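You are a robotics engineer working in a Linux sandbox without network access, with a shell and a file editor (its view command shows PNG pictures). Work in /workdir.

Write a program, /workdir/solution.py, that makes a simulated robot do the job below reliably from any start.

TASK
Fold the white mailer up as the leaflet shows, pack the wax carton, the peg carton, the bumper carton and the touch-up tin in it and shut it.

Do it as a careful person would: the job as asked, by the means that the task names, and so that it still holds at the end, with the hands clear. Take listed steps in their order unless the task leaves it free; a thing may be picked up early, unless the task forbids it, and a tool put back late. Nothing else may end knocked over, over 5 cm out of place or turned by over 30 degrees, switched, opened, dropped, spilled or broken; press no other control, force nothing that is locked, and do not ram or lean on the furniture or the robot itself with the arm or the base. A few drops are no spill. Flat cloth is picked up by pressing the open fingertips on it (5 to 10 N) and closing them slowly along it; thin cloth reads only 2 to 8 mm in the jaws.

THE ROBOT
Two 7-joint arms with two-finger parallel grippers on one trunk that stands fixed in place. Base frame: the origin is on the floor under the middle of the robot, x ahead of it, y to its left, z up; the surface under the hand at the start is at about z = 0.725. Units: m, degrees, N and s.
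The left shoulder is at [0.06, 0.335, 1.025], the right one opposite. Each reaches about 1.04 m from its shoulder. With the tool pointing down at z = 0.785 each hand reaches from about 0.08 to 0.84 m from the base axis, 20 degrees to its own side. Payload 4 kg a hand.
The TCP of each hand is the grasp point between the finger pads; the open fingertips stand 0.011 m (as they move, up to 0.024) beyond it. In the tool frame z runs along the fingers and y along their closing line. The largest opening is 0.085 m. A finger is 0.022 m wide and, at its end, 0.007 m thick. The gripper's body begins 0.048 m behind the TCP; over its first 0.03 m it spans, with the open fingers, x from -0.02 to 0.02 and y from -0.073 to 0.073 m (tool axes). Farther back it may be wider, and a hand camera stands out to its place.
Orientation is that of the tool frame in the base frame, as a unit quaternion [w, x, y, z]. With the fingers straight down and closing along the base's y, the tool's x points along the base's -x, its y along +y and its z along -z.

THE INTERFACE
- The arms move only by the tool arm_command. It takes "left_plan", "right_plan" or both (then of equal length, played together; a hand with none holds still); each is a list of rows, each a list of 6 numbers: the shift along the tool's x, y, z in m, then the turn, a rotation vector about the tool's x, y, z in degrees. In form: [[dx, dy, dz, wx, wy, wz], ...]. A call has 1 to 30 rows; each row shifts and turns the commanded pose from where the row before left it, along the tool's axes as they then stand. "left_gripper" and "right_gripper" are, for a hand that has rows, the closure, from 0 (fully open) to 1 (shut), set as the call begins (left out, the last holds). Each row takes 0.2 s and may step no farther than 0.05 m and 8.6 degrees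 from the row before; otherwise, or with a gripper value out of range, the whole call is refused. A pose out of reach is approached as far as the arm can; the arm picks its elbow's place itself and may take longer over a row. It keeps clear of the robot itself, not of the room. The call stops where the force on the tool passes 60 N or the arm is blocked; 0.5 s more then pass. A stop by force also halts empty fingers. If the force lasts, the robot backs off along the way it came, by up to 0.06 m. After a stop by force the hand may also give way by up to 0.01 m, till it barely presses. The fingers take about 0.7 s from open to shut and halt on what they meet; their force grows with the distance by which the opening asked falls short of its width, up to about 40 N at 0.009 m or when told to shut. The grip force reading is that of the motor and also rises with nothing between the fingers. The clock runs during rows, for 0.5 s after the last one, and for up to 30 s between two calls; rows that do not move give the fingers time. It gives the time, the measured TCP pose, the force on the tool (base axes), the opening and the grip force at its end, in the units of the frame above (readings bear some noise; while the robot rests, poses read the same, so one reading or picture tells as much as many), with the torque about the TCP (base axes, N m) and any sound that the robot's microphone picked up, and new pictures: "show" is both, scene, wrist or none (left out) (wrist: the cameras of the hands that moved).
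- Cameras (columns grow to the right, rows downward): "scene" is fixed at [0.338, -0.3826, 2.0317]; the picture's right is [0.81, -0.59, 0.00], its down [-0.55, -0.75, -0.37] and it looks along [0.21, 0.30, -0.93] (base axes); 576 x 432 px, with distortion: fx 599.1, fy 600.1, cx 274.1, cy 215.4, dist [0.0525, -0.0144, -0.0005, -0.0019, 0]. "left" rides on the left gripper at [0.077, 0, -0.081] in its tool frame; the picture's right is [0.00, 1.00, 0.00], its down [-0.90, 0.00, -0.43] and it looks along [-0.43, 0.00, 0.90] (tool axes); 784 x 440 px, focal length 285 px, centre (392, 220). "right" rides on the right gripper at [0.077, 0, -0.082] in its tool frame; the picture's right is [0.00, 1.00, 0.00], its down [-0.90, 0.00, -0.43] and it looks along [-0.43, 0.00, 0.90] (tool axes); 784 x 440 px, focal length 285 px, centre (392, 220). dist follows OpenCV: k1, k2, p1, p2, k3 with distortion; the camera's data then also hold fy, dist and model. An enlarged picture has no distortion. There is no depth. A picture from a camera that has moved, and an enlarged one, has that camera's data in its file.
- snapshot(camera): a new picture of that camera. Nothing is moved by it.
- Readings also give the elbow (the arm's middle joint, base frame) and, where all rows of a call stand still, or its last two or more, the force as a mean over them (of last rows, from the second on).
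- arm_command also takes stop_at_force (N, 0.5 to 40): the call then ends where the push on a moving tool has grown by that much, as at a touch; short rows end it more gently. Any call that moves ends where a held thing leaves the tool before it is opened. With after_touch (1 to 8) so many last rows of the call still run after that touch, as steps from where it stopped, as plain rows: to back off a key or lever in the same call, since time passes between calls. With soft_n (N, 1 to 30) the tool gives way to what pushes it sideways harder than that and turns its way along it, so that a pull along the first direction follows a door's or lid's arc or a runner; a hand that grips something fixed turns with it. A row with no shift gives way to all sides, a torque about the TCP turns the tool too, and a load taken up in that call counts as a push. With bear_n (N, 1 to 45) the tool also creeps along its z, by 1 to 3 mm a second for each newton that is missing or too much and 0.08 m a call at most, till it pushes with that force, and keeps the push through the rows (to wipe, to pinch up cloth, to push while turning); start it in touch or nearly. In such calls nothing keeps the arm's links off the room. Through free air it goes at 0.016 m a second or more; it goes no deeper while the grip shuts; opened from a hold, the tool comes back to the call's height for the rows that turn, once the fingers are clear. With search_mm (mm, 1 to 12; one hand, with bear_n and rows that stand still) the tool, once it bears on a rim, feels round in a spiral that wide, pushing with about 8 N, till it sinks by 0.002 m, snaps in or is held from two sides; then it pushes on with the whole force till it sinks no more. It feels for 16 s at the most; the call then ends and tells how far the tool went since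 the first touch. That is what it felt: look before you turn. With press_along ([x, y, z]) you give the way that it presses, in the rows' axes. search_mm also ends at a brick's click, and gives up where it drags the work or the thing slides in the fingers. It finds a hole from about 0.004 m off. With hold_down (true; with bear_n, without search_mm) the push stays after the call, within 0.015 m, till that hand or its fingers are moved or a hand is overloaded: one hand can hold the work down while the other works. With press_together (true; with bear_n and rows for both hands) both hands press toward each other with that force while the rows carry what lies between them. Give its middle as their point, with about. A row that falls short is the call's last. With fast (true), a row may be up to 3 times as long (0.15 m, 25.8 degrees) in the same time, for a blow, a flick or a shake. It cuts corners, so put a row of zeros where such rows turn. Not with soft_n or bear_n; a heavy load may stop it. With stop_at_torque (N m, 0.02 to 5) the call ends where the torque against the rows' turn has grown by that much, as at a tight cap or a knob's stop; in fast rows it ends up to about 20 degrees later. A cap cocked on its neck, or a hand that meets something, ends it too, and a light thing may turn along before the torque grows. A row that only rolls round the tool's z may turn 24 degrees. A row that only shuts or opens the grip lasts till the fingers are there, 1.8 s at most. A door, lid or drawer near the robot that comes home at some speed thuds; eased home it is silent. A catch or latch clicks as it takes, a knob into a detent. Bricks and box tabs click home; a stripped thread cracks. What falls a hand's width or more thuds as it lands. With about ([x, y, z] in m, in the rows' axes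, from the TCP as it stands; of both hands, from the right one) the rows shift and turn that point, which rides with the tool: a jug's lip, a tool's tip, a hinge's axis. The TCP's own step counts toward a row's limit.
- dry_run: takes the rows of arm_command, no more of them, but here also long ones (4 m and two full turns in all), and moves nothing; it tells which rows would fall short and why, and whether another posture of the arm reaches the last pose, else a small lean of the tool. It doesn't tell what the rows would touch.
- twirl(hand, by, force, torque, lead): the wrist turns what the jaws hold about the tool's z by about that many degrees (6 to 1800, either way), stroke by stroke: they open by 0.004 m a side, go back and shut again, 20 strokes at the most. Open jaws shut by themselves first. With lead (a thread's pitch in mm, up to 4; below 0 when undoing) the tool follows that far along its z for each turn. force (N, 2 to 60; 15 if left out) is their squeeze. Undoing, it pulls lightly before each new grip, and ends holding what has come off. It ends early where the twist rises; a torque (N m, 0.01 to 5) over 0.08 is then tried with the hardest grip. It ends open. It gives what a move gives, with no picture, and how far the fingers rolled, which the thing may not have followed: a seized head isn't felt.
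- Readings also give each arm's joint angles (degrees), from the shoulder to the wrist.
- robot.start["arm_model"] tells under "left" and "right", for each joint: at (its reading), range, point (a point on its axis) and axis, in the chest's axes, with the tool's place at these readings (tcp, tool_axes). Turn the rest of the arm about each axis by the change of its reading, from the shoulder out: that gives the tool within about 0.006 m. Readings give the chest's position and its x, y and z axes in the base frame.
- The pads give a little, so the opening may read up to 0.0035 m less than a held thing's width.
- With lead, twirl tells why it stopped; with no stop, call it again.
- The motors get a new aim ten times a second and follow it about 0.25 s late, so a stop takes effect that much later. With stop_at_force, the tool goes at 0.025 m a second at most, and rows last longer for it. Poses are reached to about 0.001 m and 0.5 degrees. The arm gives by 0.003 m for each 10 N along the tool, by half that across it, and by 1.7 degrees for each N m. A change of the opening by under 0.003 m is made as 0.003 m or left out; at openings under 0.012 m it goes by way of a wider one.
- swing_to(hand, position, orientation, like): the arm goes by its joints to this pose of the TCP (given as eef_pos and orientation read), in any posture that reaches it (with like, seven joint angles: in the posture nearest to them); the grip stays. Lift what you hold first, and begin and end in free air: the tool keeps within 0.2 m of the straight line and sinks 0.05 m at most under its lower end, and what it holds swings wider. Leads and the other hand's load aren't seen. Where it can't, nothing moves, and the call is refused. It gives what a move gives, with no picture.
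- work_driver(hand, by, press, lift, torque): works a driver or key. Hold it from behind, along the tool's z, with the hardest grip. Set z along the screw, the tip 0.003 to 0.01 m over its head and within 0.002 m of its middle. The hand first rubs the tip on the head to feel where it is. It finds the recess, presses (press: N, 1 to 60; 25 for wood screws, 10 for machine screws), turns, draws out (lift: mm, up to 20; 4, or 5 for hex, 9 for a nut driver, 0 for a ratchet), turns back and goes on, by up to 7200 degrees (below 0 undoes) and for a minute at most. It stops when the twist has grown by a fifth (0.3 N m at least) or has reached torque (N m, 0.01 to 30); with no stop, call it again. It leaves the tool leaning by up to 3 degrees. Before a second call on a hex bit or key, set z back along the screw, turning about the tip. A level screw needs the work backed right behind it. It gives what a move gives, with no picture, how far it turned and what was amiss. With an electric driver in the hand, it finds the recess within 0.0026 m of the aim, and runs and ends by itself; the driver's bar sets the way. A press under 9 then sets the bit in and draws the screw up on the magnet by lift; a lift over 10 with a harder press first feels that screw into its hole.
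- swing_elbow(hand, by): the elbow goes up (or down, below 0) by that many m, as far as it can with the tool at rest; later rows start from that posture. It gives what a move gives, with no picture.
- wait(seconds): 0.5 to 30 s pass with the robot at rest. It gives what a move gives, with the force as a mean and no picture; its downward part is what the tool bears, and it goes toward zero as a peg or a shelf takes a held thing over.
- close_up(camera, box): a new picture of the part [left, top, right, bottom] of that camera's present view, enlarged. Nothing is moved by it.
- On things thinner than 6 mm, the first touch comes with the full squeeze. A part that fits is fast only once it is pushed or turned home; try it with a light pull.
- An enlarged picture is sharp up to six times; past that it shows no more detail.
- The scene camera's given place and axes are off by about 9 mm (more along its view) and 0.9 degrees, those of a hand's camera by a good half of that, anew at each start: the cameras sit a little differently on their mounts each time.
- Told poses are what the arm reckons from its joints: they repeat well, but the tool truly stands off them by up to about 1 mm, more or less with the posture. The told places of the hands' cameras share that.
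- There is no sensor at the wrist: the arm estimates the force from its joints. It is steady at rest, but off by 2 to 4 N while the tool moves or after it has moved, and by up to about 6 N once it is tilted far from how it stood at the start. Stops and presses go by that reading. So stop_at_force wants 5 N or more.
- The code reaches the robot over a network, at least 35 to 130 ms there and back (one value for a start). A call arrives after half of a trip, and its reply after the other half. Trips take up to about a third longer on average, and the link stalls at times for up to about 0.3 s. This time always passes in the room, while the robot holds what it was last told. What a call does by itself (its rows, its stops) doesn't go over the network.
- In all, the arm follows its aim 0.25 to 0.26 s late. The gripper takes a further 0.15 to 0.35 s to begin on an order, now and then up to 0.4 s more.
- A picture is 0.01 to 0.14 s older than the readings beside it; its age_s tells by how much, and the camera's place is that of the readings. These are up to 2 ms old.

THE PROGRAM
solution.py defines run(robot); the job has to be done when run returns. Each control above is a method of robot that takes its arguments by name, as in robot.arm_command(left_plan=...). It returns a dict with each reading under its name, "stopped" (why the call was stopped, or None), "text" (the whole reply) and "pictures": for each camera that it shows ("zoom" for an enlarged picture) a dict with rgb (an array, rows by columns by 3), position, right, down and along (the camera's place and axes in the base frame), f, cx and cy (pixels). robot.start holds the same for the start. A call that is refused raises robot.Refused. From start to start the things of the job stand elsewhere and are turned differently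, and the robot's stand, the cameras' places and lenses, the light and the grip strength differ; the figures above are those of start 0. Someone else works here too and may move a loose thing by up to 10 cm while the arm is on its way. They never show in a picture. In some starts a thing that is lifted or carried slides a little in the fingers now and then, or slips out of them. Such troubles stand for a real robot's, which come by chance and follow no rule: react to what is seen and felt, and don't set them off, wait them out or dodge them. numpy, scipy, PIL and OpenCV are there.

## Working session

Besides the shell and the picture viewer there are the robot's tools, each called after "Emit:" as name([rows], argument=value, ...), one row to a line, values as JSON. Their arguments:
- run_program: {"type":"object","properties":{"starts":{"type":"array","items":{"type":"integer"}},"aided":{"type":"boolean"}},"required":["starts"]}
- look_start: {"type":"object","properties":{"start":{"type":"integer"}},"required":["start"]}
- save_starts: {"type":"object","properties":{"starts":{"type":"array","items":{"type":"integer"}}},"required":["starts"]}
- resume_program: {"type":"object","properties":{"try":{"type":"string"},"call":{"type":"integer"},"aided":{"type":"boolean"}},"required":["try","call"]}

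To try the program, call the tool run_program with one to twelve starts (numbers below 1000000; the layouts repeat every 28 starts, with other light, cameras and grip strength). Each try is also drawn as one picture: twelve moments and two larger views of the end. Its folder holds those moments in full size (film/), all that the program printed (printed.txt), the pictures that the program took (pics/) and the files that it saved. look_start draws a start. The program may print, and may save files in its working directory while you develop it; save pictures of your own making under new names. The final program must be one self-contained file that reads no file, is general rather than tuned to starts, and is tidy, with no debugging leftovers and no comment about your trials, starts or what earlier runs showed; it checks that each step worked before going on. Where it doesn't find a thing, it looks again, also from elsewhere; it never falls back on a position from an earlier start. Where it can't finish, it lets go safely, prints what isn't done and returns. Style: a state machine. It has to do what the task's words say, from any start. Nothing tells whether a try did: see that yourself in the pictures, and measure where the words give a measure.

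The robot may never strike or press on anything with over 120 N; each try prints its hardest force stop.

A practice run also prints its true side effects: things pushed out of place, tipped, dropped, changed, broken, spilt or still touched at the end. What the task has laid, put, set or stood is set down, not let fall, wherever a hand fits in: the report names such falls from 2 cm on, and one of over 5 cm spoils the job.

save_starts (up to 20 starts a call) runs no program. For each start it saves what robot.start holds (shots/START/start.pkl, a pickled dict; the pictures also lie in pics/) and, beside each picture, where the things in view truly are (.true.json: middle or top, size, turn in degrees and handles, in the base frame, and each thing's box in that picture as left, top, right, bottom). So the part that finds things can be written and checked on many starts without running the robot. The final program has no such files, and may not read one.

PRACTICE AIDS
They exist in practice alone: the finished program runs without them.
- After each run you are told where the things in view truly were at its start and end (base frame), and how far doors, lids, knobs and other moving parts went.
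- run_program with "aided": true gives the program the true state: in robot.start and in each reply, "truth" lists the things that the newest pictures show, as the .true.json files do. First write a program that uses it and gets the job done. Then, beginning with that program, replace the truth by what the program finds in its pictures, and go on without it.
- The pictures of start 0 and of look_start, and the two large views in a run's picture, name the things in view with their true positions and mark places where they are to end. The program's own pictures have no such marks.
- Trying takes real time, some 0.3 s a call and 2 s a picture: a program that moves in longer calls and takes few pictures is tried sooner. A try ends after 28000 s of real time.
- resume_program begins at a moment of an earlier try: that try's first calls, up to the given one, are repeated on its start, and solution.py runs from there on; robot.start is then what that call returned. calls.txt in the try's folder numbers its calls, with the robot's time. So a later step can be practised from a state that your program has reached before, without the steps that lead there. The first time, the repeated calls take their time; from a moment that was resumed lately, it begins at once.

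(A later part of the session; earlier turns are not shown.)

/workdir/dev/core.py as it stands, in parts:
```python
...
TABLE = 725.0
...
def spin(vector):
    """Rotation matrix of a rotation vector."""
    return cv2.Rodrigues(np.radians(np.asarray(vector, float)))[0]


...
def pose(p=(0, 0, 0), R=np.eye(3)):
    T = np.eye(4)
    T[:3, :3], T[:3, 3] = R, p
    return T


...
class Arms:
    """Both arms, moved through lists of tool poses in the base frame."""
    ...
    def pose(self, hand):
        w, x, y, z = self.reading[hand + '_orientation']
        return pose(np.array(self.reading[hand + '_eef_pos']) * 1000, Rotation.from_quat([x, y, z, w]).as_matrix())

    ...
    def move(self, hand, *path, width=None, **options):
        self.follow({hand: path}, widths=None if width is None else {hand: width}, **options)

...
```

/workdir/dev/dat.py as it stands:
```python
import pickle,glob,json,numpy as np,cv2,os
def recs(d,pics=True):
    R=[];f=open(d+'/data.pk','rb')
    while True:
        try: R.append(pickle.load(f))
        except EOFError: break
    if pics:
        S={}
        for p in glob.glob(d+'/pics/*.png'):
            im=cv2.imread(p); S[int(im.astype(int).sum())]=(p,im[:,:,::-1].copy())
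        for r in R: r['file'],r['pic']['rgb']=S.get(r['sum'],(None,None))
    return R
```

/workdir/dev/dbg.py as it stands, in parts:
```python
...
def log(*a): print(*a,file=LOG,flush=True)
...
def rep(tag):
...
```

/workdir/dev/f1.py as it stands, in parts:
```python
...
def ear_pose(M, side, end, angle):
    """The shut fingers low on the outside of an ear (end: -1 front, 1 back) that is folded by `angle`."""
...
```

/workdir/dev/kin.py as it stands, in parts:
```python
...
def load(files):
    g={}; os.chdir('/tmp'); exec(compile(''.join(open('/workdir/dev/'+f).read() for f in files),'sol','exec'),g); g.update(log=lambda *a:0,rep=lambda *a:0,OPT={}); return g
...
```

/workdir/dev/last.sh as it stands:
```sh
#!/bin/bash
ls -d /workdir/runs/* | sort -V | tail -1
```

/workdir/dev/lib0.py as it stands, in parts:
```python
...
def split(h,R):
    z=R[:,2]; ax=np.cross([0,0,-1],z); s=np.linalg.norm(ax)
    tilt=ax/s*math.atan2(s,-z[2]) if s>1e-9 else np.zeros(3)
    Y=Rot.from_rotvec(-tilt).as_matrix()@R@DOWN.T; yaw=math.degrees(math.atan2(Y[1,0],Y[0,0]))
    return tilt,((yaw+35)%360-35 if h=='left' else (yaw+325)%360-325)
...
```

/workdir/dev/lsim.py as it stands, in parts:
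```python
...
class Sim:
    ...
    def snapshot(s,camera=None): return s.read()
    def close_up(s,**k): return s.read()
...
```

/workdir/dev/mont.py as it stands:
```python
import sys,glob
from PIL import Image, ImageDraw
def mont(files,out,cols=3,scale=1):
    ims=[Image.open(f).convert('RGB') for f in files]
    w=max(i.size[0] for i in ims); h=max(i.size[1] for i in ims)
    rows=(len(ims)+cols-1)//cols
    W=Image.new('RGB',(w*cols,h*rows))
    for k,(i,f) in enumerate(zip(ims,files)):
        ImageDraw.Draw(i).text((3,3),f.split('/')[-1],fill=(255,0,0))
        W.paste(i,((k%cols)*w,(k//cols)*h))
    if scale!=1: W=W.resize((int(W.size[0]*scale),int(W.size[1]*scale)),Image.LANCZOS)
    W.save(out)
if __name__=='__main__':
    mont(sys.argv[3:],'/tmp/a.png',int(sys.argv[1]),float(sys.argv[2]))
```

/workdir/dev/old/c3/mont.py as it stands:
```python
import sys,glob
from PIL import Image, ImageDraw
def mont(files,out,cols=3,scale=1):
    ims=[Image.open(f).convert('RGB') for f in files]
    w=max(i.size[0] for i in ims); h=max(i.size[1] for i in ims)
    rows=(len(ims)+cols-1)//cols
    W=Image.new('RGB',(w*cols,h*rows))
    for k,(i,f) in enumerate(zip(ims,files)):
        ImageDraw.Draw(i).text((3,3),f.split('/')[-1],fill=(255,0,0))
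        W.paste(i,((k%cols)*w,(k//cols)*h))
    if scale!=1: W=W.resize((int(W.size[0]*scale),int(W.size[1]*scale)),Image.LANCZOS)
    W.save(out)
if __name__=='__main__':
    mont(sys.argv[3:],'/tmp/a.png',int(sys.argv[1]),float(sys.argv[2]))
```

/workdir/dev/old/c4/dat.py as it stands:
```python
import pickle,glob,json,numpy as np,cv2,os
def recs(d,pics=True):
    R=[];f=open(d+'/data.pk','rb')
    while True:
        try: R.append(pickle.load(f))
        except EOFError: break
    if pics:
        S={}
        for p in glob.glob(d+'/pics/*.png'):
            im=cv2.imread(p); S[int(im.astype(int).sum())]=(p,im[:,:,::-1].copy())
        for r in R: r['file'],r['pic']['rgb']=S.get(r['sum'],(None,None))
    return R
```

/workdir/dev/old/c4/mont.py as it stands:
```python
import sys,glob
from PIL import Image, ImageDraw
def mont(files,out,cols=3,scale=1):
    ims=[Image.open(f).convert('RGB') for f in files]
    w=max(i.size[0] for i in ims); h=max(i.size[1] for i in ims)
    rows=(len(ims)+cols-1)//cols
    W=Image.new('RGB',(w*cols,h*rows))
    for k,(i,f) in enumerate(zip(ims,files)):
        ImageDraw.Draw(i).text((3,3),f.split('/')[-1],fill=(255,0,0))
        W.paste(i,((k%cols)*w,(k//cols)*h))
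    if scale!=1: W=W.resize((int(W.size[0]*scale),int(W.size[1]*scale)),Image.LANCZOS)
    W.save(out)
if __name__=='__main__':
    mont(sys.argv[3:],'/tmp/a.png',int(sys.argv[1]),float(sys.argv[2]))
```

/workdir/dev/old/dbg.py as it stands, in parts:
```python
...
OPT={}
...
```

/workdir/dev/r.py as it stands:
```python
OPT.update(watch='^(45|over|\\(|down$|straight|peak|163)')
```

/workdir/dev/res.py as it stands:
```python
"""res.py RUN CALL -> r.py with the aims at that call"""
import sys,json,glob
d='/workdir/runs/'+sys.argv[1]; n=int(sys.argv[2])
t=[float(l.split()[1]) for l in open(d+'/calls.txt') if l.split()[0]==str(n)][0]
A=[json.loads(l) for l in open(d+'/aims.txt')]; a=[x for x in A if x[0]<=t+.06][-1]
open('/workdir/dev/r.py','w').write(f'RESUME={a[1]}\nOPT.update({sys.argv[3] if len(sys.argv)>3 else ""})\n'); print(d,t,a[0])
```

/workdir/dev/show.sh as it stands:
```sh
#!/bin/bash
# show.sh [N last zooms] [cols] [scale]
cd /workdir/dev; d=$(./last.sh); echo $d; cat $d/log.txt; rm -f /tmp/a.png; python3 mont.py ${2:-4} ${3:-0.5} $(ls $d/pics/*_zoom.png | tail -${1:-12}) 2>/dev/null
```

```bash
cd /workdir/runs; echo "## 34"; sed -n '/roll the left/,/pack the wax/p' 047_start34/log.txt | cut -c1-150 | grep -v " 1[34]0 |"; sed -n '/shut the lid/,$p' 047_start34/log.txt | cut -c1-170; echo "## 55"; sed -n '/fold the left ears 1/,/fold the left ears 2/p' 047_start55/log.txt | cut -c1-170; grep -n -B4 -A2 "60 N (" 047_start55/trace.txt | sed 's/[a-z]* joints allow a turn about the tool.s z of: \[[^]]*\]//g' | cut -c1-200; echo "## 36"; tail -9 047_start36/trace.txt | cut -c1-260
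```

```text
## 34
== roll the left side in 1
  449 ear | r:w2.7/31 
  451 swung | r:w2.7/30 d[0,-4,-6] F[0,5,12] 
  452 upright | r:w2.7/30 d[0,-2,-7] F[2,-1,13] 
  462 90 | l:w32.3 F[-6,0,-3] r:w2.7/30 d[1,-2,-6] F[1,-1,12] 
  465 200 | l:w32.3 r:w2.7/31 d[0,-2,-7] F[0,1,13] 
  474 72 | l:w72.6 r:w2.7/31 d[1,-2,-6] F[1,0,11] 
  478 120 | l:w60.4 r:w2.7/30 d[1,-2,-7] F[-1,2,13] 
  482 150 | l:w37.2 r:w2.7/31 d[1,-2,-7] F[-1,1,13] 
  483 160 | l:w30.0 r:w2.7/30 d[1,-2,-7] F[0,2,13] 
  485 170 | l:w18.2/3 r:w2.7/31 d[1,-2,-7] F[0,2,12] 
  486 180 | l:w10.6/5 r:w2.7/31 d[1,-2,-7] F[0,1,13] 
STOP stopped in row 5 (left hand): the held thing left the tool; the commanded pose i
  489 leant | l:w9.9/3 r:w2.7/31 d[1,-2,-7] F[-1,-3,12] 
  491 palm 12 | l:w9.5/4 d[0,0,-3] r:w2.7/30 d[1,-2,-7] F[-1,-2,12] 
  492 palm 4 | l:w9.5/4 d[0,0,-8] F[-3,0,14] r:w2.7/30 d[1,-2,-7] F[-1,-2,12] 
  493 palm -4 | l:w9.5/4 d[0,0,-16] F[-6,-3,29] r:w2.7/30 d[1,-2,-7] F[-1,-1,11] 
  494 palm -12 | l:w9.9/4 d[0,0,-23] F[-10,-6,44] r:w2.7/31 d[1,-2,-7] F[-1,-1,11] 
  500 left | l:w9.5/4 d[-1,0,-21] F[-9,-6,41] r:w42.2 click, click
  505 left | l:w42.6 r:w42.2 
514 LOOK 506.0 -3.0 -93.0 RBE=87 LFE=90 LWT=93 LIW=87 LOW=90 L=-20 LBE=90
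   stale FW BW
== roll the right side in 1
  524 wall | l:w9.5/36 d[-1,0,-13] F[-4,-3,25] r:w31.9 
  529 90 | l:w9.5/36 d[-1,0,-13] F[-4,-4,24] r:w32.3 
  533 200 | l:w9.5/36 d[-1,-1,-12] F[-5,-3,24] r:w32.3 
  542 72 | l:w9.5/36 d[-1,-1,-11] F[-3,-2,20] r:w72.6 
  546 120 | l:w9.5/36 d[-1,-1,-10] F[-2,-1,19] r:w60.8 
  550 150 | l:w9.5/36 d[-2,-1,-10] F[-3,-1,17] r:w35.7 
  551 160 | l:w9.5/35 d[-2,-1,-10] F[-3,-1,17] r:w28.9/3 
  553 170 | l:w9.5/36 d[-1,-1,-10] F[-3,0,19] r:w24.3/19 d[0,-1,-4] F[3,1,8] 
  554 180 | l:w9.5/36 d[-1,-2,-10] F[-3,1,17] r:w15.2/23 d[1,-1,-7] F[5,-4,16] 
  556 leant | l:w9.5/35 d[-1,-2,-9] F[-2,-1,14] r:w10.3/5 
  557 palm 12 | l:w9.5/36 d[-1,-2,-9] F[-2,-1,15] r:w10.3/6 d[-1,-1,-4] F[2,-1,8] 
  558 palm 4 | l:w9.5/36 d[-1,-1,-9] F[-4,0,15] r:w10.3/6 d[0,-2,-8] F[4,-3,16] 
  560 palm -4 | l:w9.5/36 d[-1,-1,-9] F[-2,2,16] r:w10.3/5 d[0,-2,-16] F[6,-6,32] 
  561 palm -12 | l:w9.5/36 d[-1,-1,-8] F[-2,2,15] r:w10.3/6 d[0,-2,-23] F[10,-10,46] 
  566 left | l:w9.5/36 d[-1,-2,-8] F[-2,-1,14] r:w42.2 
  570 left | l:w42.6 r:w42.2 
578 LOOK 506.0 -4.0 -93.0 RBE=90 ROW=90 LIW=88 RWT=69 RIW=110 RFE=90
   stale FW BW LBE
== pack the wax carton 1
== shut the lid 1
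  885 held | r:w0.0/26 d[1,-4,-12] F[0,1,22] 
  895 behind | l:w84.7 r:w0.0/26 d[1,-4,-12] F[1,0,22] 
  899 45 | l:w85.1 r:w0.0/26 d[1,-4,-12] F[1,1,22] || 517 -2 0 -93 L=42 
  902 over | l:w52.4 r:w0.0/26 d[1,-4,-11] F[1,0,22] || 517 -2 0 -93  
  903 (46, 60) 52 | l:w52.4 r:w0.0/26 d[1,-4,-11] F[1,1,22] || 517 -2 0 -93 TF=63 
  904 (48, 78) 47 | l:w45.6 r:w0.0/26 d[1,-4,-11] F[0,1,22] || 517 -2 0 -93 TF=79 L=46 
  906 (50, 97) 41 | l:w40.7 r:w0.0/26 d[1,-4,-11] F[1,1,22] || 517 -2 0 -93 TF=96 L=48 
  907 (54, 116) 33 | l:w33.1 r:w0.0/26 d[1,-4,-11] F[0,1,22] || 517 -2 0 -93 TF=112 L=54 
  909 (63, 116) 33 | l:w33.4 r:w0.0/26 d[1,-4,-11] F[0,1,21] || 517 -2 0 -93 L=62 
  910 (71, 110) 36 | l:w34.6/4 r:w0.0/26 d[1,-4,-11] F[0,1,22] || 517 -2 0 -93 TF=110 L=69 
  913 upright | l:w60.0 r:w0.0/26 d[1,-4,-12] F[1,0,22] 
  914 down | l:w60.0 r:w0.0/26 d[1,-4,-12] F[1,1,22] || 517 -2 0 -93 TF=90 L=89 
  916 pressed | l:w61.9/4 d[-1,-6,-7] F[-1,4,10] r:w0.0/26 d[1,-4,-12] F[1,1,22] 
930 LOOK 517.0 -2.0 -93.0 L=91 TF=89
   stale LFE LBE RFE RBE
## 55
== fold the left ears 1
  285 held | l:w0.0/28 r:w0.0/26 d[0,-6,-15] F[2,0,29] 
STOP stopped in row 21 (right hand): the force on the tool passed its limit at 60 N (
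!! TROUBLE stopped in row 21 (right hand): the force on the tool passed its limit at 60 N (the readings are from after the stop); the commanded pose is now the measured o
== trouble 1
   moved white mailer [0.507, -0.028, 0.726] -94.0
308 LOOK 507.0 -28.0 -94.0 LBE=68 L=-19
   stale BW
== fold the left ears 2
111-156 283.0 arm_c r[-39,64,-59,109,49,35,46] 
112-157 284.6 arm_c r[-39,64,-58,110,51,32,45] 
113-158 286.2 arm_c l[-36,92,-82,60,36,68,174] 
114-159 287.6 arm_c l[-31,94,-79,64,37,59,170] 
115:160 292.4 arm_c l[0,48,-29,112,65,10,106]  stops so far: 1, the hardest at 60 N stopped in row 21 (right hand): the force on the tool passed its limit at 60 N (the readings are from after the stop
116-161 293.4 arm_c r[-38,64,-58,110,50,32,45]  stops so far: 1, the hardest at 60 N
117-162 294.6 arm_c l[0,48,-29,112,65,9,106] r[-38,63,-58,110,50,32,45]   stops so far: 1, the hardest at 60 N
## 36
532 925.0 arm_c r[-15,33,-26,106,-18,42,-83] right joints allow a turn about the tool's z of: [110.0, -340.0]
533 926.0 arm_c r[-7,38,-25,107,-19,33,-86] right joints allow a turn about the tool's z of: [120.0, -340.0]
534 927.0 arm_c r[-7,41,-25,108,-20,30,-85] right joints allow a turn about the tool's z of: [120.0, -340.0]
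535 928.5 arm_c r[-9,42,-26,109,-20,28,-83] right joints allow a turn about the tool's z of: [130.0, -340.0]
536 935.0 arm_c l[62,64,114,68,99,-117,-175] left hand out of reach, approached as far as the arm can: row 26 (row 26: joint 6, 7 at its end (1 is at the shoulder); short by 0.007 m and 8.0 degrees) left joints allow a turn about the tool's z of: [360.0, 0.0]
537 936.0 arm_c r[-9,42,-26,109,-20,28,-82] right joints allow a turn about the tool's z of: [130.0, -340.0]
538 937.1 arm_c l[62,63,113,68,101,-116,-175] r[-9,42,-26,109,-21,28,-82] left joints allow a turn about the tool's z of: [360.0, 0.0] right joints allow a turn about the tool's z of: [130.0, -340.0]
539 939.7 arm_c l[62,63,113,68,101,-116,-175] r[-9,42,-26,110,-21,28,-82] left joints allow a turn about the tool's z of: [360.0, 0.0] right joints allow a turn about the tool's z of: [120.0, -340.0]
540 940.6 arm_c l[62,61,113,67,102,-117,-176] r[-10,38,-25,109,-20,33,-83] left hand out of reach, approached as far as the arm can: row 2 (row 2: joint 6, 7 at its end (1 is at the shoulder); short by 0.021 m and 1.0 degrees) left joints allow a turn about th
```

```bash
cd /workdir/runs; for d in 047_*; do echo "## $d"; grep -E "peak|163|straight" $d/log.txt | cut -c1-200 | sed 's/|.*||/||/' | head -9; done; sed -n '1,14p' 047_start34/log.txt | cut -c1-150
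```

```text
## 047_start34
  163 wing | l:w0.0/26 d[-3,-9,-26] F[-2,1,29] r:w25.5 
  197 163 || 505 -2 0 -92 RLW=4 L=-64 RBE=-78 BW=162 
  204 straight || 506 -1 2 -92 RLW=-20 RBE=-40 BW=98 LBE=-40 L=-1 
  251 peak || 508 0 0 -93 FW=161 LFE=-77 RFE=-77 
  284 peak || 508 -1 1 -93 RBE=158 
  297 peak || 508 -1 1 -93 RFE=157 FW=83 RBE=82 
  328 peak || 508 -1 1 -93 LBE=157 BW=75 
  340 peak || 508 -1 1 -93 LFE=157 LBE=84 
  753 peak || 508 -3 1 -94 LLW=172 TF=3 L=-3 LWT=91 
## 047_start36
  219 163 || 504 -1 0 -91 RLW=5 RBE=-66 L=-60 BW=158 
  227 straight || 503 -1 6 -91 RLW=-21 FW=5 RBE=-34 BW=93 LBE=-34 L=-1 
  272 peak || 506 0 0 -92 FW=161 LFE=-76 RFE=-76 
  305 peak || 506 0 1 -92 RBE=158 
  318 peak || 506 0 1 -92 RFE=156 FW=83 RBE=82 
  351 peak || 506 0 1 -92 LBE=154 BW=72 
  363 peak || 506 0 1 -92 LFE=158 LBE=82 
  800 peak || 508 0 0 -92 LLW=172 TF=3 L=-3 
  853 peak || 511 -2 0 -90 RLW=172 TF=3 L=-3 
## 047_start48
  176 163 || 503 -3 0 -91 RLW=4 L=-64 RBE=-77 BW=161 
  183 straight || 503 -3 3 -91 RLW=-20 FW=2 RBE=-39 BW=97 LBE=-39 L=-2 
  230 peak || 506 -2 0 -92 FW=161 LFE=-77 RFE=-77 
  261 peak || 504 -3 1 -93 RBE=156 
  274 peak || 504 -3 1 -93 RFE=158 FW=84 RBE=81 
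  308 peak || 504 -2 1 -93 LBE=157 BW=75 
  320 peak || 504 -2 0 -93 LFE=155 LBE=81 
## 047_start55
  165 163 || 502 1 0 -93 RLW=3 L=-64 RBE=-75 BW=161 
  172 straight || 504 2 4 -92 RLW=-20 RBE=-38 BW=95 LBE=-38 L=-2 
  217 peak || 508 3 0 -93 FW=161 LFE=-76 RFE=-76 
  249 peak || 508 4 1 -94 RBE=157 
  262 peak || 508 4 1 -94 RFE=158 FW=82 RBE=82 
  323 peak || 507 -28 1 -94 LFE=157 
== survey 1
20 LOOK 586.0 -49.0 -118.0 
   stale TF LBE LLW
== park wax carton 1
   low [0. 0.]
  29 grip (40, 180, 8, 0) | l:w39.1/17 
  30 up | l:w39.1/16 
STOP stopped in row 3 (left hand): the held thing left the tool; the commanded pose i
!! TROUBLE the wax carton is not in the fingers
== trouble 1
   moved wax carton [0.554, 0.349, 0.733] 2.0
46 LOOK 586.0 -49.0 -118.0 
   stale BW L TF LBE LLW
== park wax carton 2
```

```bash
cd /workdir/runs; python3 - <<'E'
import re
for d in ('047_start36','047_start34'):
    L=[l.split() for l in open(d+'/trace.txt')]
    T=[float(l.split()[0]) for l in open(d+'/log.txt') if ' LOOK ' in l]
    print(d)
    for t in T[-14:]:
        l=min(L,key=lambda l:abs(float(l[1])-t)); print(l[1],l[3],l[4])
E
sed -n '/^52[0-9] /,/^531 /p' 047_start36/trace.txt | cut -c1-100; sed -n '/roll the left/,/pack the wax/p' 047_start36/log.txt | grep -E "180|leant|palm -12|click" | cut -c1-150; python3 - <<'E'
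import pickle
s=pickle.load(open('/workdir/shots/0/start.pkl','rb'))
for h in ('left',):
    m=s['arm_model'][h]; print(m.keys() if hasattr(m,'keys') else type(m)); 
    for j in m['joints']: print(j)
E
```

```text
047_start36
375.7 l[-47,38,-108,98,39,68,115] r[-50,30,-103,99,30,63,120]
406.1 l[-46,38,-108,98,40,68,115] r[-47,37,-108,99,39,68,112]
438.1 l[-44,41,-110,98,43,71,112] r[-46,37,-108,99,39,68,112]
470.0 l[-43,43,-112,98,45,73,109] r[-46,37,-109,99,40,68,112]
490.3 l[-43,43,-112,98,46,73,109] r[-48,35,-106,99,36,66,115]
559.7 l[-40,48,-116,98,51,79,104] r[-47,36,-108,99,38,67,113]
625.6 l[-38,50,-118,98,53,81,102] r[-44,41,-112,99,44,71,107]
661.8 l[-36,53,-121,98,57,85,98] r[-44,41,-111,99,44,72,108]
696.9 l[-32,56,-124,98,60,90,95] r[-44,41,-112,99,44,72,107]
731.3 l[-32,56,-124,98,60,90,95] r[-43,43,-113,99,47,74,105]
764.1 l[-32,57,-125,98,61,90,95] r[-39,48,-118,99,52,79,100]
816.8 l[-37,50,-119,98,54,82,100] r[-39,48,-118,99,52,79,100]
872.3 l[-38,50,-118,98,53,81,102] r[-45,40,-110,99,42,70,109]
916.9 l[-23,2,-41,99,163,-60,-13] r[-44,42,-112,99,45,72,107]
047_start34
355.1 l[-50,32,-103,98,31,64,123] r[-50,32,-104,99,32,64,119]
386.3 l[-49,33,-104,98,32,64,121] r[-46,38,-109,99,40,69,111]
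419.1 l[-47,38,-108,98,39,68,115] r[-46,38,-109,99,40,69,111]
442.0 l[-46,38,-108,98,39,68,115] r[-48,36,-107,99,37,66,114]
513.7 l[-44,41,-111,98,43,72,111] r[-47,36,-108,99,38,67,113]
578.1 l[-43,44,-113,98,46,74,108] r[-44,41,-111,99,44,71,107]
612.6 l[-40,47,-115,98,50,77,105] r[-44,41,-111,99,44,71,108]
651.2 l[-38,50,-118,99,54,81,102] r[-44,41,-112,99,44,71,108]
685.3 l[-38,50,-118,98,54,81,102] r[-49,34,-106,99,35,65,116]
716.9 l[-38,50,-119,98,54,81,102] r[-46,39,-110,99,42,70,110]
772.2 l[-41,46,-115,99,50,76,106] r[-45,39,-110,99,42,70,110]
827.7 l[-41,46,-115,98,49,76,106] r[-45,40,-111,99,43,70,108]
873.1 l[-29,61,-129,99,65,96,92] r[-44,42,-112,99,45,72,106]
930.4 l[-50,33,-104,98,32,64,122] r[-45,40,-111,99,44,71,108]
520 902.4 arm_c l[57,14,30,128,9,-11,-122] left joints allow a turn about the tool's z of: [360.0, -
521 903.2 arm_c r[3,52,-53,120,97,53,59] right joints allow a turn about the tool's z of: [240.0, -1
522 905.1 arm_c r[3,52,-53,120,97,53,59] right joints allow a turn about the tool's z of: [240.0, -1
523 906.7 arm_c r[-2,37,-64,122,77,55,69] right joints allow a turn about the tool's z of: [360.0, -
525 913.4 arm_c l[-37,25,-24,104,138,-65,-47] r[-67,61,-95,106,25,52,69] left joints allow a turn ab
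528 916.9 arm_c l[-23,2,-41,99,163,-60,-13] r[-44,42,-112,99,45,72,107] left joints allow a turn abo
531 923.7 arm_c r[-20,30,-34,106,-13,42,-59] right joints allow a turn about the tool's z of: [140.0
  533 180 | l:w12.0/4 d[0,0,-5] F[0,1,6] r:w2.8/17 d[1,-2,-7] F[1,1,14] 
  537 leant | l:w9.7 r:w2.8/17 d[1,-2,-7] F[2,-3,13] 
  539 palm 4 | l:w9.7 d[0,-1,-7] F[-3,0,14] r:w3.2/17 d[1,-2,-7] F[0,-1,12] click, click
  541 palm -12 | l:w9.9/4 d[0,-1,-21] F[-8,-6,42] r:w3.2/17 d[1,-2,-7] F[0,0,11] 
  600 180 | l:w9.7/22 d[-1,-1,-11] F[-3,-1,22] r:w17.6/16 d[2,0,-6] F[-2,0,12] 
  604 leant | l:w9.7/22 d[-1,-1,-11] F[-2,-2,23] r:w9.2/22 click, click
  609 palm -12 | l:w9.7/22 d[-1,-1,-10] F[-2,0,21] r:w9.2/22 d[-1,-1,-23] F[12,-9,42] 
dict_keys(['at', 'range', 'point', 'axis', 'slides', 'tcp', 'tool_axes'])Traceback (most recent call last):
  File "<stdin>", line 5, in <module>
KeyError: 'joints'
```

```bash
cd /workdir/dev; grep -n "" ../runs/047_start55/calls.txt | sed -n '158,166p'; grep -E "^(15[6-9]|160) " ../runs/047_start55/trace.txt | cut -c1-60; cat > t1.py <<'E'
def run(robot):
  try:
    arms=Arms(robot); r=robot.snapshot(camera='scene'); M=pose((508,4,TABLE),spin((0,0,-93)))
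    OPT['watch']='.'
    at=lambda a: ear_pose(M,-1,1,a)
    rep('start')
    arms.move('left', *map(at, range(-50, 61, 10)), step=15, rest=1); rep('60')
    for a in (80,100,110,120,130,140,150,160):
        arms.move('left', at(a-10), at(a), step=15, rest=1); rep(str(a)); log('    ',np.round(arms.reading['left_joint angles']), arms.reading['left_elbow'], arms.reading['right_elbow'])
        if a in (100,130): robot.close_up(camera='scene',box=[180,150,400,340])
  except Exception:
    import traceback; log(traceback.format_exc()[-500:]); rep('end'); robot.close_up(camera='scene',box=[180,150,400,340])
E
```

```text
158:158 272.9 s snapshot
159:159 276.3 s arm_command
160:160 276.5 s snapshot
161:161 276.6 s snapshot
162:162 281.4 s arm_command
163:163 283.0 s arm_command
164:164 284.6 s arm_command
165:165 286.2 s arm_command
166:166 287.6 s arm_command
156 283.0 arm_c r[-39,64,-59,109,49,35,46] right joints allo
157 284.6 arm_c r[-39,64,-58,110,51,32,45] right joints allo
158 286.2 arm_c l[-36,92,-82,60,36,68,174] left joints allow
159 287.6 arm_c l[-31,94,-79,64,37,59,170] left joints allow
160 292.4 arm_c l[0,48,-29,112,65,10,106] left joints allow 
```

```bash
cd /workdir/dev; python3 res.py 047_start55 166; ./mk.sh core.py dbg.py r.py model.py f1.py f2.py p1.py t1.py
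```

```text
/workdir/runs/047_start55 287.6 287.6
built
```

Emit:
resume_program(try="047_start55", call=166, aided=true)

```text
start 55: the program ran to its end; ended at 293 s after 6 calls; force stops 1, the hardest at 60 N; side effects: kit box right inner is still touched; kit box left back ear is still touched; picture: runs/048_start55/film.png
truly, at the start (base frame, m): white mailer middle [0.582, 0.065, 0.726], turned -116.0 degrees; wax carton middle [0.761, 0.398, 0.733], turned -145.0 degrees; white mailer inside top [0.586, 0.063, 0.728], turned -116.0 degrees; peg carton middle [0.632, 0.474, 0.735], turned 55.0 degrees; bumper carton middle [0.892, -0.173, 0.734], turned 82.0 degrees; touch-up tin middle [0.645, -0.238, 0.737], turned 155.0 degrees; white mailer right inner wall middle [0.488, -0.13, 0.726], turned to 0.0 degrees (shut 90.0, open 0.0); white mailer right wall top middle [0.504, -0.097, 0.726], turned to 0.0 degrees (shut 90.0, open 0.0); white mailer right outer wall middle [0.52, -0.064, 0.726], turned to 0.0 degrees (shut 90.0, open 0.0); white mailer left front ear middle [0.552, 0.229, 0.726], turned to -0.0 degrees (shut 90.0, open 0.0); white mailer right back ear middle [0.613, -0.1, 0.726], turned to 0.0 degrees (shut 90.0, open 0.0); white mailer left inner wall middle [0.676, 0.26, 0.726], turned to 0.0 degrees (shut 90.0, open 0.0); white mailer left wall top middle [0.66, 0.227, 0.726], turned to 0.0 degrees (shut 90.0, open 0.0); white mailer right front ear middle [0.434, -0.014, 0.726], turned to -0.0 degrees (shut 90.0, open 0.0); white mailer left outer wall middle [0.644, 0.193, 0.726], turned to 0.0 degrees (shut 90.0, open 0.0); white mailer right lid wing middle [0.71, -0.133, 0.726], turned to 0.0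 degrees (shut 90.0, open 0.0)
truly, at the end (base frame, m): white mailer middle [0.492, 0.0, 0.727], turned -89.0 degrees; wax carton middle [0.761, 0.398, 0.733], turned -145.0 degrees; white mailer inside top [0.496, 0.0, 0.728], turned -89.0 degrees; peg carton middle [0.632, 0.474, 0.735], turned 55.0 degrees; bumper carton middle [0.75, -0.381, 0.734], turned 0.0 degrees; touch-up tin middle [0.705, -0.29, 0.737], turned -180.0 degrees; white mailer right inner wall middle [0.494, -0.217, 0.726], turned to 0.1 degrees (shut 90.0, open 0.0); white mailer left back ear middle [0.548, 0.131, 0.762], turned to 31.8 degrees (shut 90.0, open 0.0); white mailer right wall top middle [0.494, -0.18, 0.726], turned to -0.1 degrees (shut 90.0, open 0.0); white mailer left outer wall middle [0.49, 0.142, 0.727], turned to 0.2 degrees (shut 90.0, open 0.0); white mailer left wall top middle [0.49, 0.179, 0.727], turned to -0.2 degrees (shut 90.0, open 0.0); white mailer right outer wall middle [0.494, -0.143, 0.726], turned to -0.0 degrees (shut 90.0, open 0.0); white mailer left inner wall middle [0.489, 0.216, 0.727], turned to -0.0 degrees (shut 90.0, open 0.0); white mailer left lid wing middle [0.604, 0.124, 0.85], turned to 0.0 degrees (shut 90.0, open 0.0); white mailer right back ear middle [0.537, -0.109, 0.765], turned to 81.4 degrees (shut 90.0, open 0.0); white mailer right front ear middle [0.451, -0.109, 0.764], turned to 84.2 degrees (shut 90.0, open 0.0)
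truly, parts that move: white mailer right inner wall turns from 90 (shut) to 0 (open) degrees: 0 at the start, 0 to 0.1 on the way, 0.1 at the end; white mailer right wall top turns from 90 (shut) to 0 (open) degrees: 0 at the start, -0.1 to 0 on the way, -0.1 at the end; white mailer right outer wall turns from 90 (shut) to 0 (open) degrees: 0 at the start, 0 to 0.1 on the way, -0 at the end; white mailer left front ear turns from 90 (shut) to 0 (open) degrees: -0 at the start, -76 to -0 on the way, -37.5 at the end; white mailer right back ear turns from 90 (shut) to 0 (open) degrees: 0 at the start, -76.2 to 157.2 on the way, 81.4 at the end; white mailer left inner wall turns from 90 (shut) to 0 (open) degrees: 0 at the start, 0 to 0.3 on the way, -0 at the end; white mailer left wall top turns from 90 (shut) to 0 (open) degrees: 0 at the start, -0.2 to 0 on the way, -0.2 at the end; white mailer right front ear turns from 90 (shut) to 0 (open) degrees: -0 at the start, -76 to 157.9 on the way, 84.2 at the end
```

```bash
cd /workdir/dev; ./show.sh 3 3 0.7 | cut -c1-200
```

```text
/workdir/runs/048_start55
  288 start | l:w0.0/29 r:w0.0/26 d[1,-7,-15] F[2,0,29] || 508 4 1 -93 LBE=-38 RBE=82 RFE=84 
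STOP stopped in row 14 (right hand): the force on the tool passed its limit at 60 N (
^^^^^^^^^^^^^^^^^^^^^^^^^^^^^^^^^^^^^^^^^^^^^^^
  File "solution.py", line 238, in _f
    _follow(self,*a,**k); print(json.dumps([self.reading['t'],{h:T.round(6).tolist() for h,T in self.aim.items()}]),file=AIMS,flush=True)
    ~~~~~~~^^^^^^^^^^^^^
  File "solution.py", line 163, in follow
    raise Trouble(stopped)
<run_path>.Trouble: stopped in row 14 (right hand): the force on the tool passed its limit at 60 N (the readings are from after the stop); the commanded pose is now the measured one

  292 end | l:w0.0/29 r:w0.0/26 d[0,-7,-15] F[3,1,31] || 492 0 1 -89 LBE=32 
```

```bash
cd /workdir/dev; cat > t1.py <<'E'
def run(robot):
  try:
    arms=Arms(robot); M=pose((508,4,TABLE),spin((0,0,-93)))
    OPT['watch']='.'
    at=lambda a: ear_pose(M,-1,1,a)
    arms.move('left', *map(at, range(-50, 11, 10)), step=15); rep('10')
    for a in (20,30,40,50,60,70,80,100,110,120,130,140,150,160):
        arms.move('left', at(a-10), at(a), step=15); rep(str(a)+' '+str(np.round(arms.reading['left_joint angles'][4:])))
        if a in (40,60,110): robot.close_up(camera='scene',box=[180,150,400,340])
  except Exception:
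    rep('end'); robot.close_up(camera='scene',box=[180,150,400,340])
E
./mk.sh core.py dbg.py r.py model.py f1.py f2.py p1.py t1.py
```

```text
built
```

Emit:
resume_program(try="047_start55", call=166, aided=true)

```text
start 55: the program ran to its end; ended at 308 s after 33 calls; force stops 0; side effects: kit box left back ear is still touched; kit box right inner is still touched; picture: runs/049_start55/film.png
truly, at the start (base frame, m): white mailer middle [0.582, 0.065, 0.726], turned -116.0 degrees; wax carton middle [0.761, 0.398, 0.733], turned -145.0 degrees; white mailer inside top [0.586, 0.063, 0.728], turned -116.0 degrees; peg carton middle [0.632, 0.474, 0.735], turned 55.0 degrees; bumper carton middle [0.892, -0.173, 0.734], turned 82.0 degrees; touch-up tin middle [0.645, -0.238, 0.737], turned 155.0 degrees; white mailer right inner wall middle [0.488, -0.13, 0.726], turned to 0.0 degrees (shut 90.0, open 0.0); white mailer right wall top middle [0.504, -0.097, 0.726], turned to 0.0 degrees (shut 90.0, open 0.0); white mailer right outer wall middle [0.52, -0.064, 0.726], turned to 0.0 degrees (shut 90.0, open 0.0); white mailer left front ear middle [0.552, 0.229, 0.726], turned to -0.0 degrees (shut 90.0, open 0.0); white mailer right back ear middle [0.613, -0.1, 0.726], turned to 0.0 degrees (shut 90.0, open 0.0); white mailer left inner wall middle [0.676, 0.26, 0.726], turned to 0.0 degrees (shut 90.0, open 0.0); white mailer left wall top middle [0.66, 0.227, 0.726], turned to 0.0 degrees (shut 90.0, open 0.0); white mailer right front ear middle [0.434, -0.014, 0.726], turned to -0.0 degrees (shut 90.0, open 0.0); white mailer left outer wall middle [0.644, 0.193, 0.726], turned to 0.0 degrees (shut 90.0, open 0.0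); white mailer right lid wing middle [0.71, -0.133, 0.726], turned to 0.0 degrees (shut 90.0, open 0.0)
truly, at the end (base frame, m): white mailer middle [0.508, 0.004, 0.726], turned -93.0 degrees; wax carton middle [0.761, 0.398, 0.733], turned -145.0 degrees; white mailer inside top [0.512, 0.004, 0.728], turned -93.0 degrees; peg carton middle [0.632, 0.474, 0.735], turned 55.0 degrees; bumper carton middle [0.75, -0.381, 0.734], turned 0.0 degrees; touch-up tin middle [0.705, -0.29, 0.737], turned -180.0 degrees; white mailer right inner wall middle [0.494, -0.212, 0.726], turned to 0.1 degrees (shut 90.0, open 0.0); white mailer left back ear middle [0.579, 0.077, 0.762], turned to 154.3 degrees (shut 90.0, open 0.0); white mailer right wall top middle [0.497, -0.176, 0.726], turned to -0.1 degrees (shut 90.0, open 0.0); white mailer back wall middle [0.587, -0.001, 0.758], turned to 68.0 degrees (shut 90.0, open 0.0); white mailer right outer wall middle [0.499, -0.138, 0.726], turned to -0.0 degrees (shut 90.0, open 0.0); white mailer left outer wall middle [0.516, 0.146, 0.726], turned to -0.0 degrees (shut 90.0, open 0.0); white mailer left wall top middle [0.518, 0.183, 0.727], turned to 0.0 degrees (shut 90.0, open 0.0); white mailer front wall middle [0.436, 0.008, 0.76], turned to 80.4 degrees (shut 90.0, open 0.0); white mailer right back ear middle [0.552, -0.108, 0.768], turned to 81.5 degrees (shut 90.0, open 0.0); white mailer right front ear middle [0.459, -0.101, 0.764], turned to 84.4 degrees (shut 90.0, open 0.0)
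truly, parts that move: white mailer right inner wall turns from 90 (shut) to 0 (open) degrees: 0 at the start, 0 to 0.1 on the way, 0.1 at the end; white mailer right wall top turns from 90 (shut) to 0 (open) degrees: 0 at the start, -0.1 to 0 on the way, -0.1 at the end; white mailer right outer wall turns from 90 (shut) to 0 (open) degrees: 0 at the start, 0 to 0.1 on the way, -0 at the end; white mailer left front ear turns from 90 (shut) to 0 (open) degrees: -0 at the start, -37.5 to -0 on the way, -37.5 at the end; white mailer right back ear turns from 90 (shut) to 0 (open) degrees: 0 at the start, 0 to 81.6 on the way, 81.5 at the end; white mailer left inner wall turns from 90 (shut) to 0 (open) degrees: 0 at the start, 0 to 0.2 on the way, 0.2 at the end; white mailer left wall top turns from 90 (shut) to 0 (open) degrees: 0 at the start, 0 to 0 on the way, 0 at the end; white mailer right front ear turns from 90 (shut) to 0 (open) degrees: -0 at the start, -0 to 84.4 on the way, 84.4 at the end
```

```bash
cd /workdir/dev; ./show.sh 3 3 0.7 | cut -c1-200
```

```text
/workdir/runs/049_start55
  290 10 | l:w0.0/29 r:w0.0/26 d[1,-7,-15] F[2,0,29] || 508 4 1 -93 LBE=13 RBE=82 RFE=84 LFE=-38 
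  291 20 [ 42.  48. 165.] | l:w0.0/29 r:w0.0/26 d[1,-7,-15] F[2,0,30] || 508 4 1 -93 LBE=22 
  292 30 [ 47.  45. 164.] | l:w0.0/29 r:w0.0/27 d[1,-7,-15] F[2,0,30] || 508 4 1 -93 LBE=31 
  293 40 [ 50.  40. 163.] | l:w0.0/29 r:w0.0/26 d[1,-7,-15] F[3,0,30] || 508 4 1 -93 LBE=40 
  294 50 [ 54.  32. 157.] | l:w0.0/29 r:w0.0/26 d[1,-7,-15] F[2,0,30] || 508 4 1 -93 LBE=49 
  296 60 [ 59.  24. 150.] | l:w0.0/29 r:w0.0/26 d[1,-7,-15] F[2,0,29] || 508 4 1 -93 LBE=59 
  297 70 [ 62.  18. 142.] | l:w0.0/29 r:w0.0/26 d[1,-7,-15] F[2,0,29] || 508 4 1 -93 LBE=68 
  298 80 [ 64.  13. 134.] | l:w0.0/29 r:w0.0/26 d[1,-7,-15] F[2,0,29] || 508 4 1 -93 LBE=79 
  300 100 [ 64.   6. 120.] | l:w0.0/29 r:w0.0/26 d[1,-7,-15] F[2,1,29] || 508 4 1 -93 LBE=98 
  301 110 [ 63.   5. 115.] | l:w0.0/29 r:w0.0/26 d[1,-7,-15] F[2,0,30] || 508 4 1 -93 LBE=106 BW=72 
  302 120 [ 61.   8. 111.] | l:w0.0/29 r:w0.0/26 d[1,-7,-15] F[3,0,29] || 508 4 1 -93 LBE=114 
  304 130 [ 60.  12. 108.] | l:w0.0/29 r:w0.0/26 d[1,-7,-15] F[2,0,29] || 508 4 1 -93 LBE=124 BW=70 FW=80 
  305 140 [ 59.  17. 105.] | l:w0.0/29 r:w0.0/26 d[1,-7,-15] F[2,0,29] || 508 4 1 -93 LBE=135 
  306 150 [ 58.  23. 104.] | l:w0.0/29 r:w0.0/26 d[1,-7,-15] F[2,0,29] || 508 4 1 -93 LBE=144 
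  308 160 [ 57.  25. 105.] | l:w0.0/29 r:w0.0/26 d[1,-7,-15] F[2,0,30] || 508 4 0 -93 LBE=154 BW=68 
```

```bash
cd /workdir/dev; cat > ds.py <<'E'
"""Collect the recorded pictures of aided runs into /tmp/ds/RUN.pk: a list of events (tag, t, pictures, truth)."""
import sys,pickle,os
from dat import *
os.makedirs('/tmp/ds',exist_ok=True)
def events(R):
    E=[]
    for r in R:
        tag={'after':'look','side':'look'}.get(r['tag'],r['tag'])
        if r['tag']=='after' or not E or E[-1]['tag']!=tag or tag.startswith('find'): E.append(dict(tag=tag,t=r['t'],pics=[],truth={}))
        E[-1]['truth'].update({t['name']:t for t in r['truth'] or []})
        if r['camera']!='scene' and r['pic']['rgb'] is not None: E[-1]['pics'].append(dict(r['pic'],hand=r['camera'],view=r['tag'],file=r['file'],tool=r['tool'][r['camera']],width=r['width'][r['camera']]))
    return E
if __name__=='__main__':
    for n in sys.argv[1:]:
        R=sum((recs('/workdir/runs/'+k) for k in n.split('+')),[])
        if '+' in n:
            t0=recs('/workdir/runs/'+n.split('+')[1],False)[0]['t']; first=len(recs('/workdir/runs/'+n.split('+')[0],False))
            R=[r for i,r in enumerate(R) if i>=first or r['t']<t0]
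        E=events(R); pickle.dump(E,open(f"/tmp/ds/{n.split('+')[0]}.pk",'wb')); print(n,len(E),' '.join(e['tag'][0]+str(len(e['pics'])) for e in E))
E
python3 ds.py 045_start33+046_start33 045_start31 045_start47 047_start34 047_start36 047_start48 047_start55 044_start31 044_start40 044_start8 041_start12 041_start3 041_start8 039_start22
python3 - <<'E'
import pickle,mont
L=[]
for n in ('047_start34','047_start36','047_start48'):
    E=pickle.load(open(f'/tmp/ds/{n}.pk','rb')); L+=[p['file'] for p in E[0]['pics']][:6]
mont.mont(L,'/tmp/a.png',3,.62)
p=E[0]['pics'][0]; print({k:v for k,v in p.items() if k not in('rgb','tool')})
E
```

```text
045_start33+046_start33 33 s6 l4 f1 f1 l4 l4 l4 l4 l4 l4 l4 l4 l4 l4 l4 l4 l4 f1 f1 l4 f1 f1 l4 f1 f1 l4 f1 f1 l4 l4 l4 l4 l4
045_start31 10 s6 l4 f1 f1 f1 f1 l4 l4 l4 l4
045_start47 15 s6 l4 f1 f1 l4 l4 l4 l4 l4 l4 l4 l4 l4 l4 l4
047_start34 38 s6 l4 f1 f1 l4 f1 f1 f1 f1 l4 l4 l4 l4 l4 l4 l4 l4 l4 l4 l4 l4 l4 f1 f1 l4 f1 f1 l4 f1 f1 l4 f1 f1 l4 l4 l4 l4 l4
047_start36 36 s6 l4 f1 f1 l4 l4 l4 l4 l4 l4 l4 l4 l4 l4 l4 l4 l4 l4 l4 l4 l4 f1 f1 l4 f1 f1 l4 f1 f1 l4 f1 f1 l4 l4 l4 l4
047_start48 17 s6 l4 f1 f1 f1 f1 l4 l4 l4 l4 l4 l4 l4 l4 l4 l4 l4
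047_start55 18 s6 l4 f1 f1 f1 f1 l4 l4 l4 l4 l4 l4 l4 l4 l4 l4 l4 l4
{'position': array([0.3793, 0.2001, 1.2501]), 'right': array([ 0.002 ,  0.9818, -0.1901]), 'down': array([0.7807, 0.1172, 0.614 ]), 'along': array([ 0.625 , -0.1496, -0.7662]), 'f': 284.8, 'cx': 392.0, 'cy': 220.0, 'age_s': 0.037, 'hand': 'left', 'view': 'survey', 'file': '/workdir/runs/047_start48/pics/005_left.png', 'width': 85.3}Traceback (most recent call last):
  File "/workdir/dev/ds.py", line 19, in <module>
    E=events(R); pickle.dump(E,open(f"/tmp/ds/{n.split('+')[0]}.pk",'wb')); print(n,len(E),' '.join(e['tag'][0]+str(len(e['pics'])) for e in E))
  File "/workdir/dev/ds.py", line 11, in events
    if r['camera']!='scene' and r['pic']['rgb'] is not None: E[-1]['pics'].append(dict(r['pic'],hand=r['camera'],view=r['tag'],file=r['file'],tool=r['tool'][r['camera']],width=r['width'][r['camera']]))
                                                                                                                                                   ~~~~~~~~~^^^^^^^^^^^^^
KeyError: 'zoom'
```

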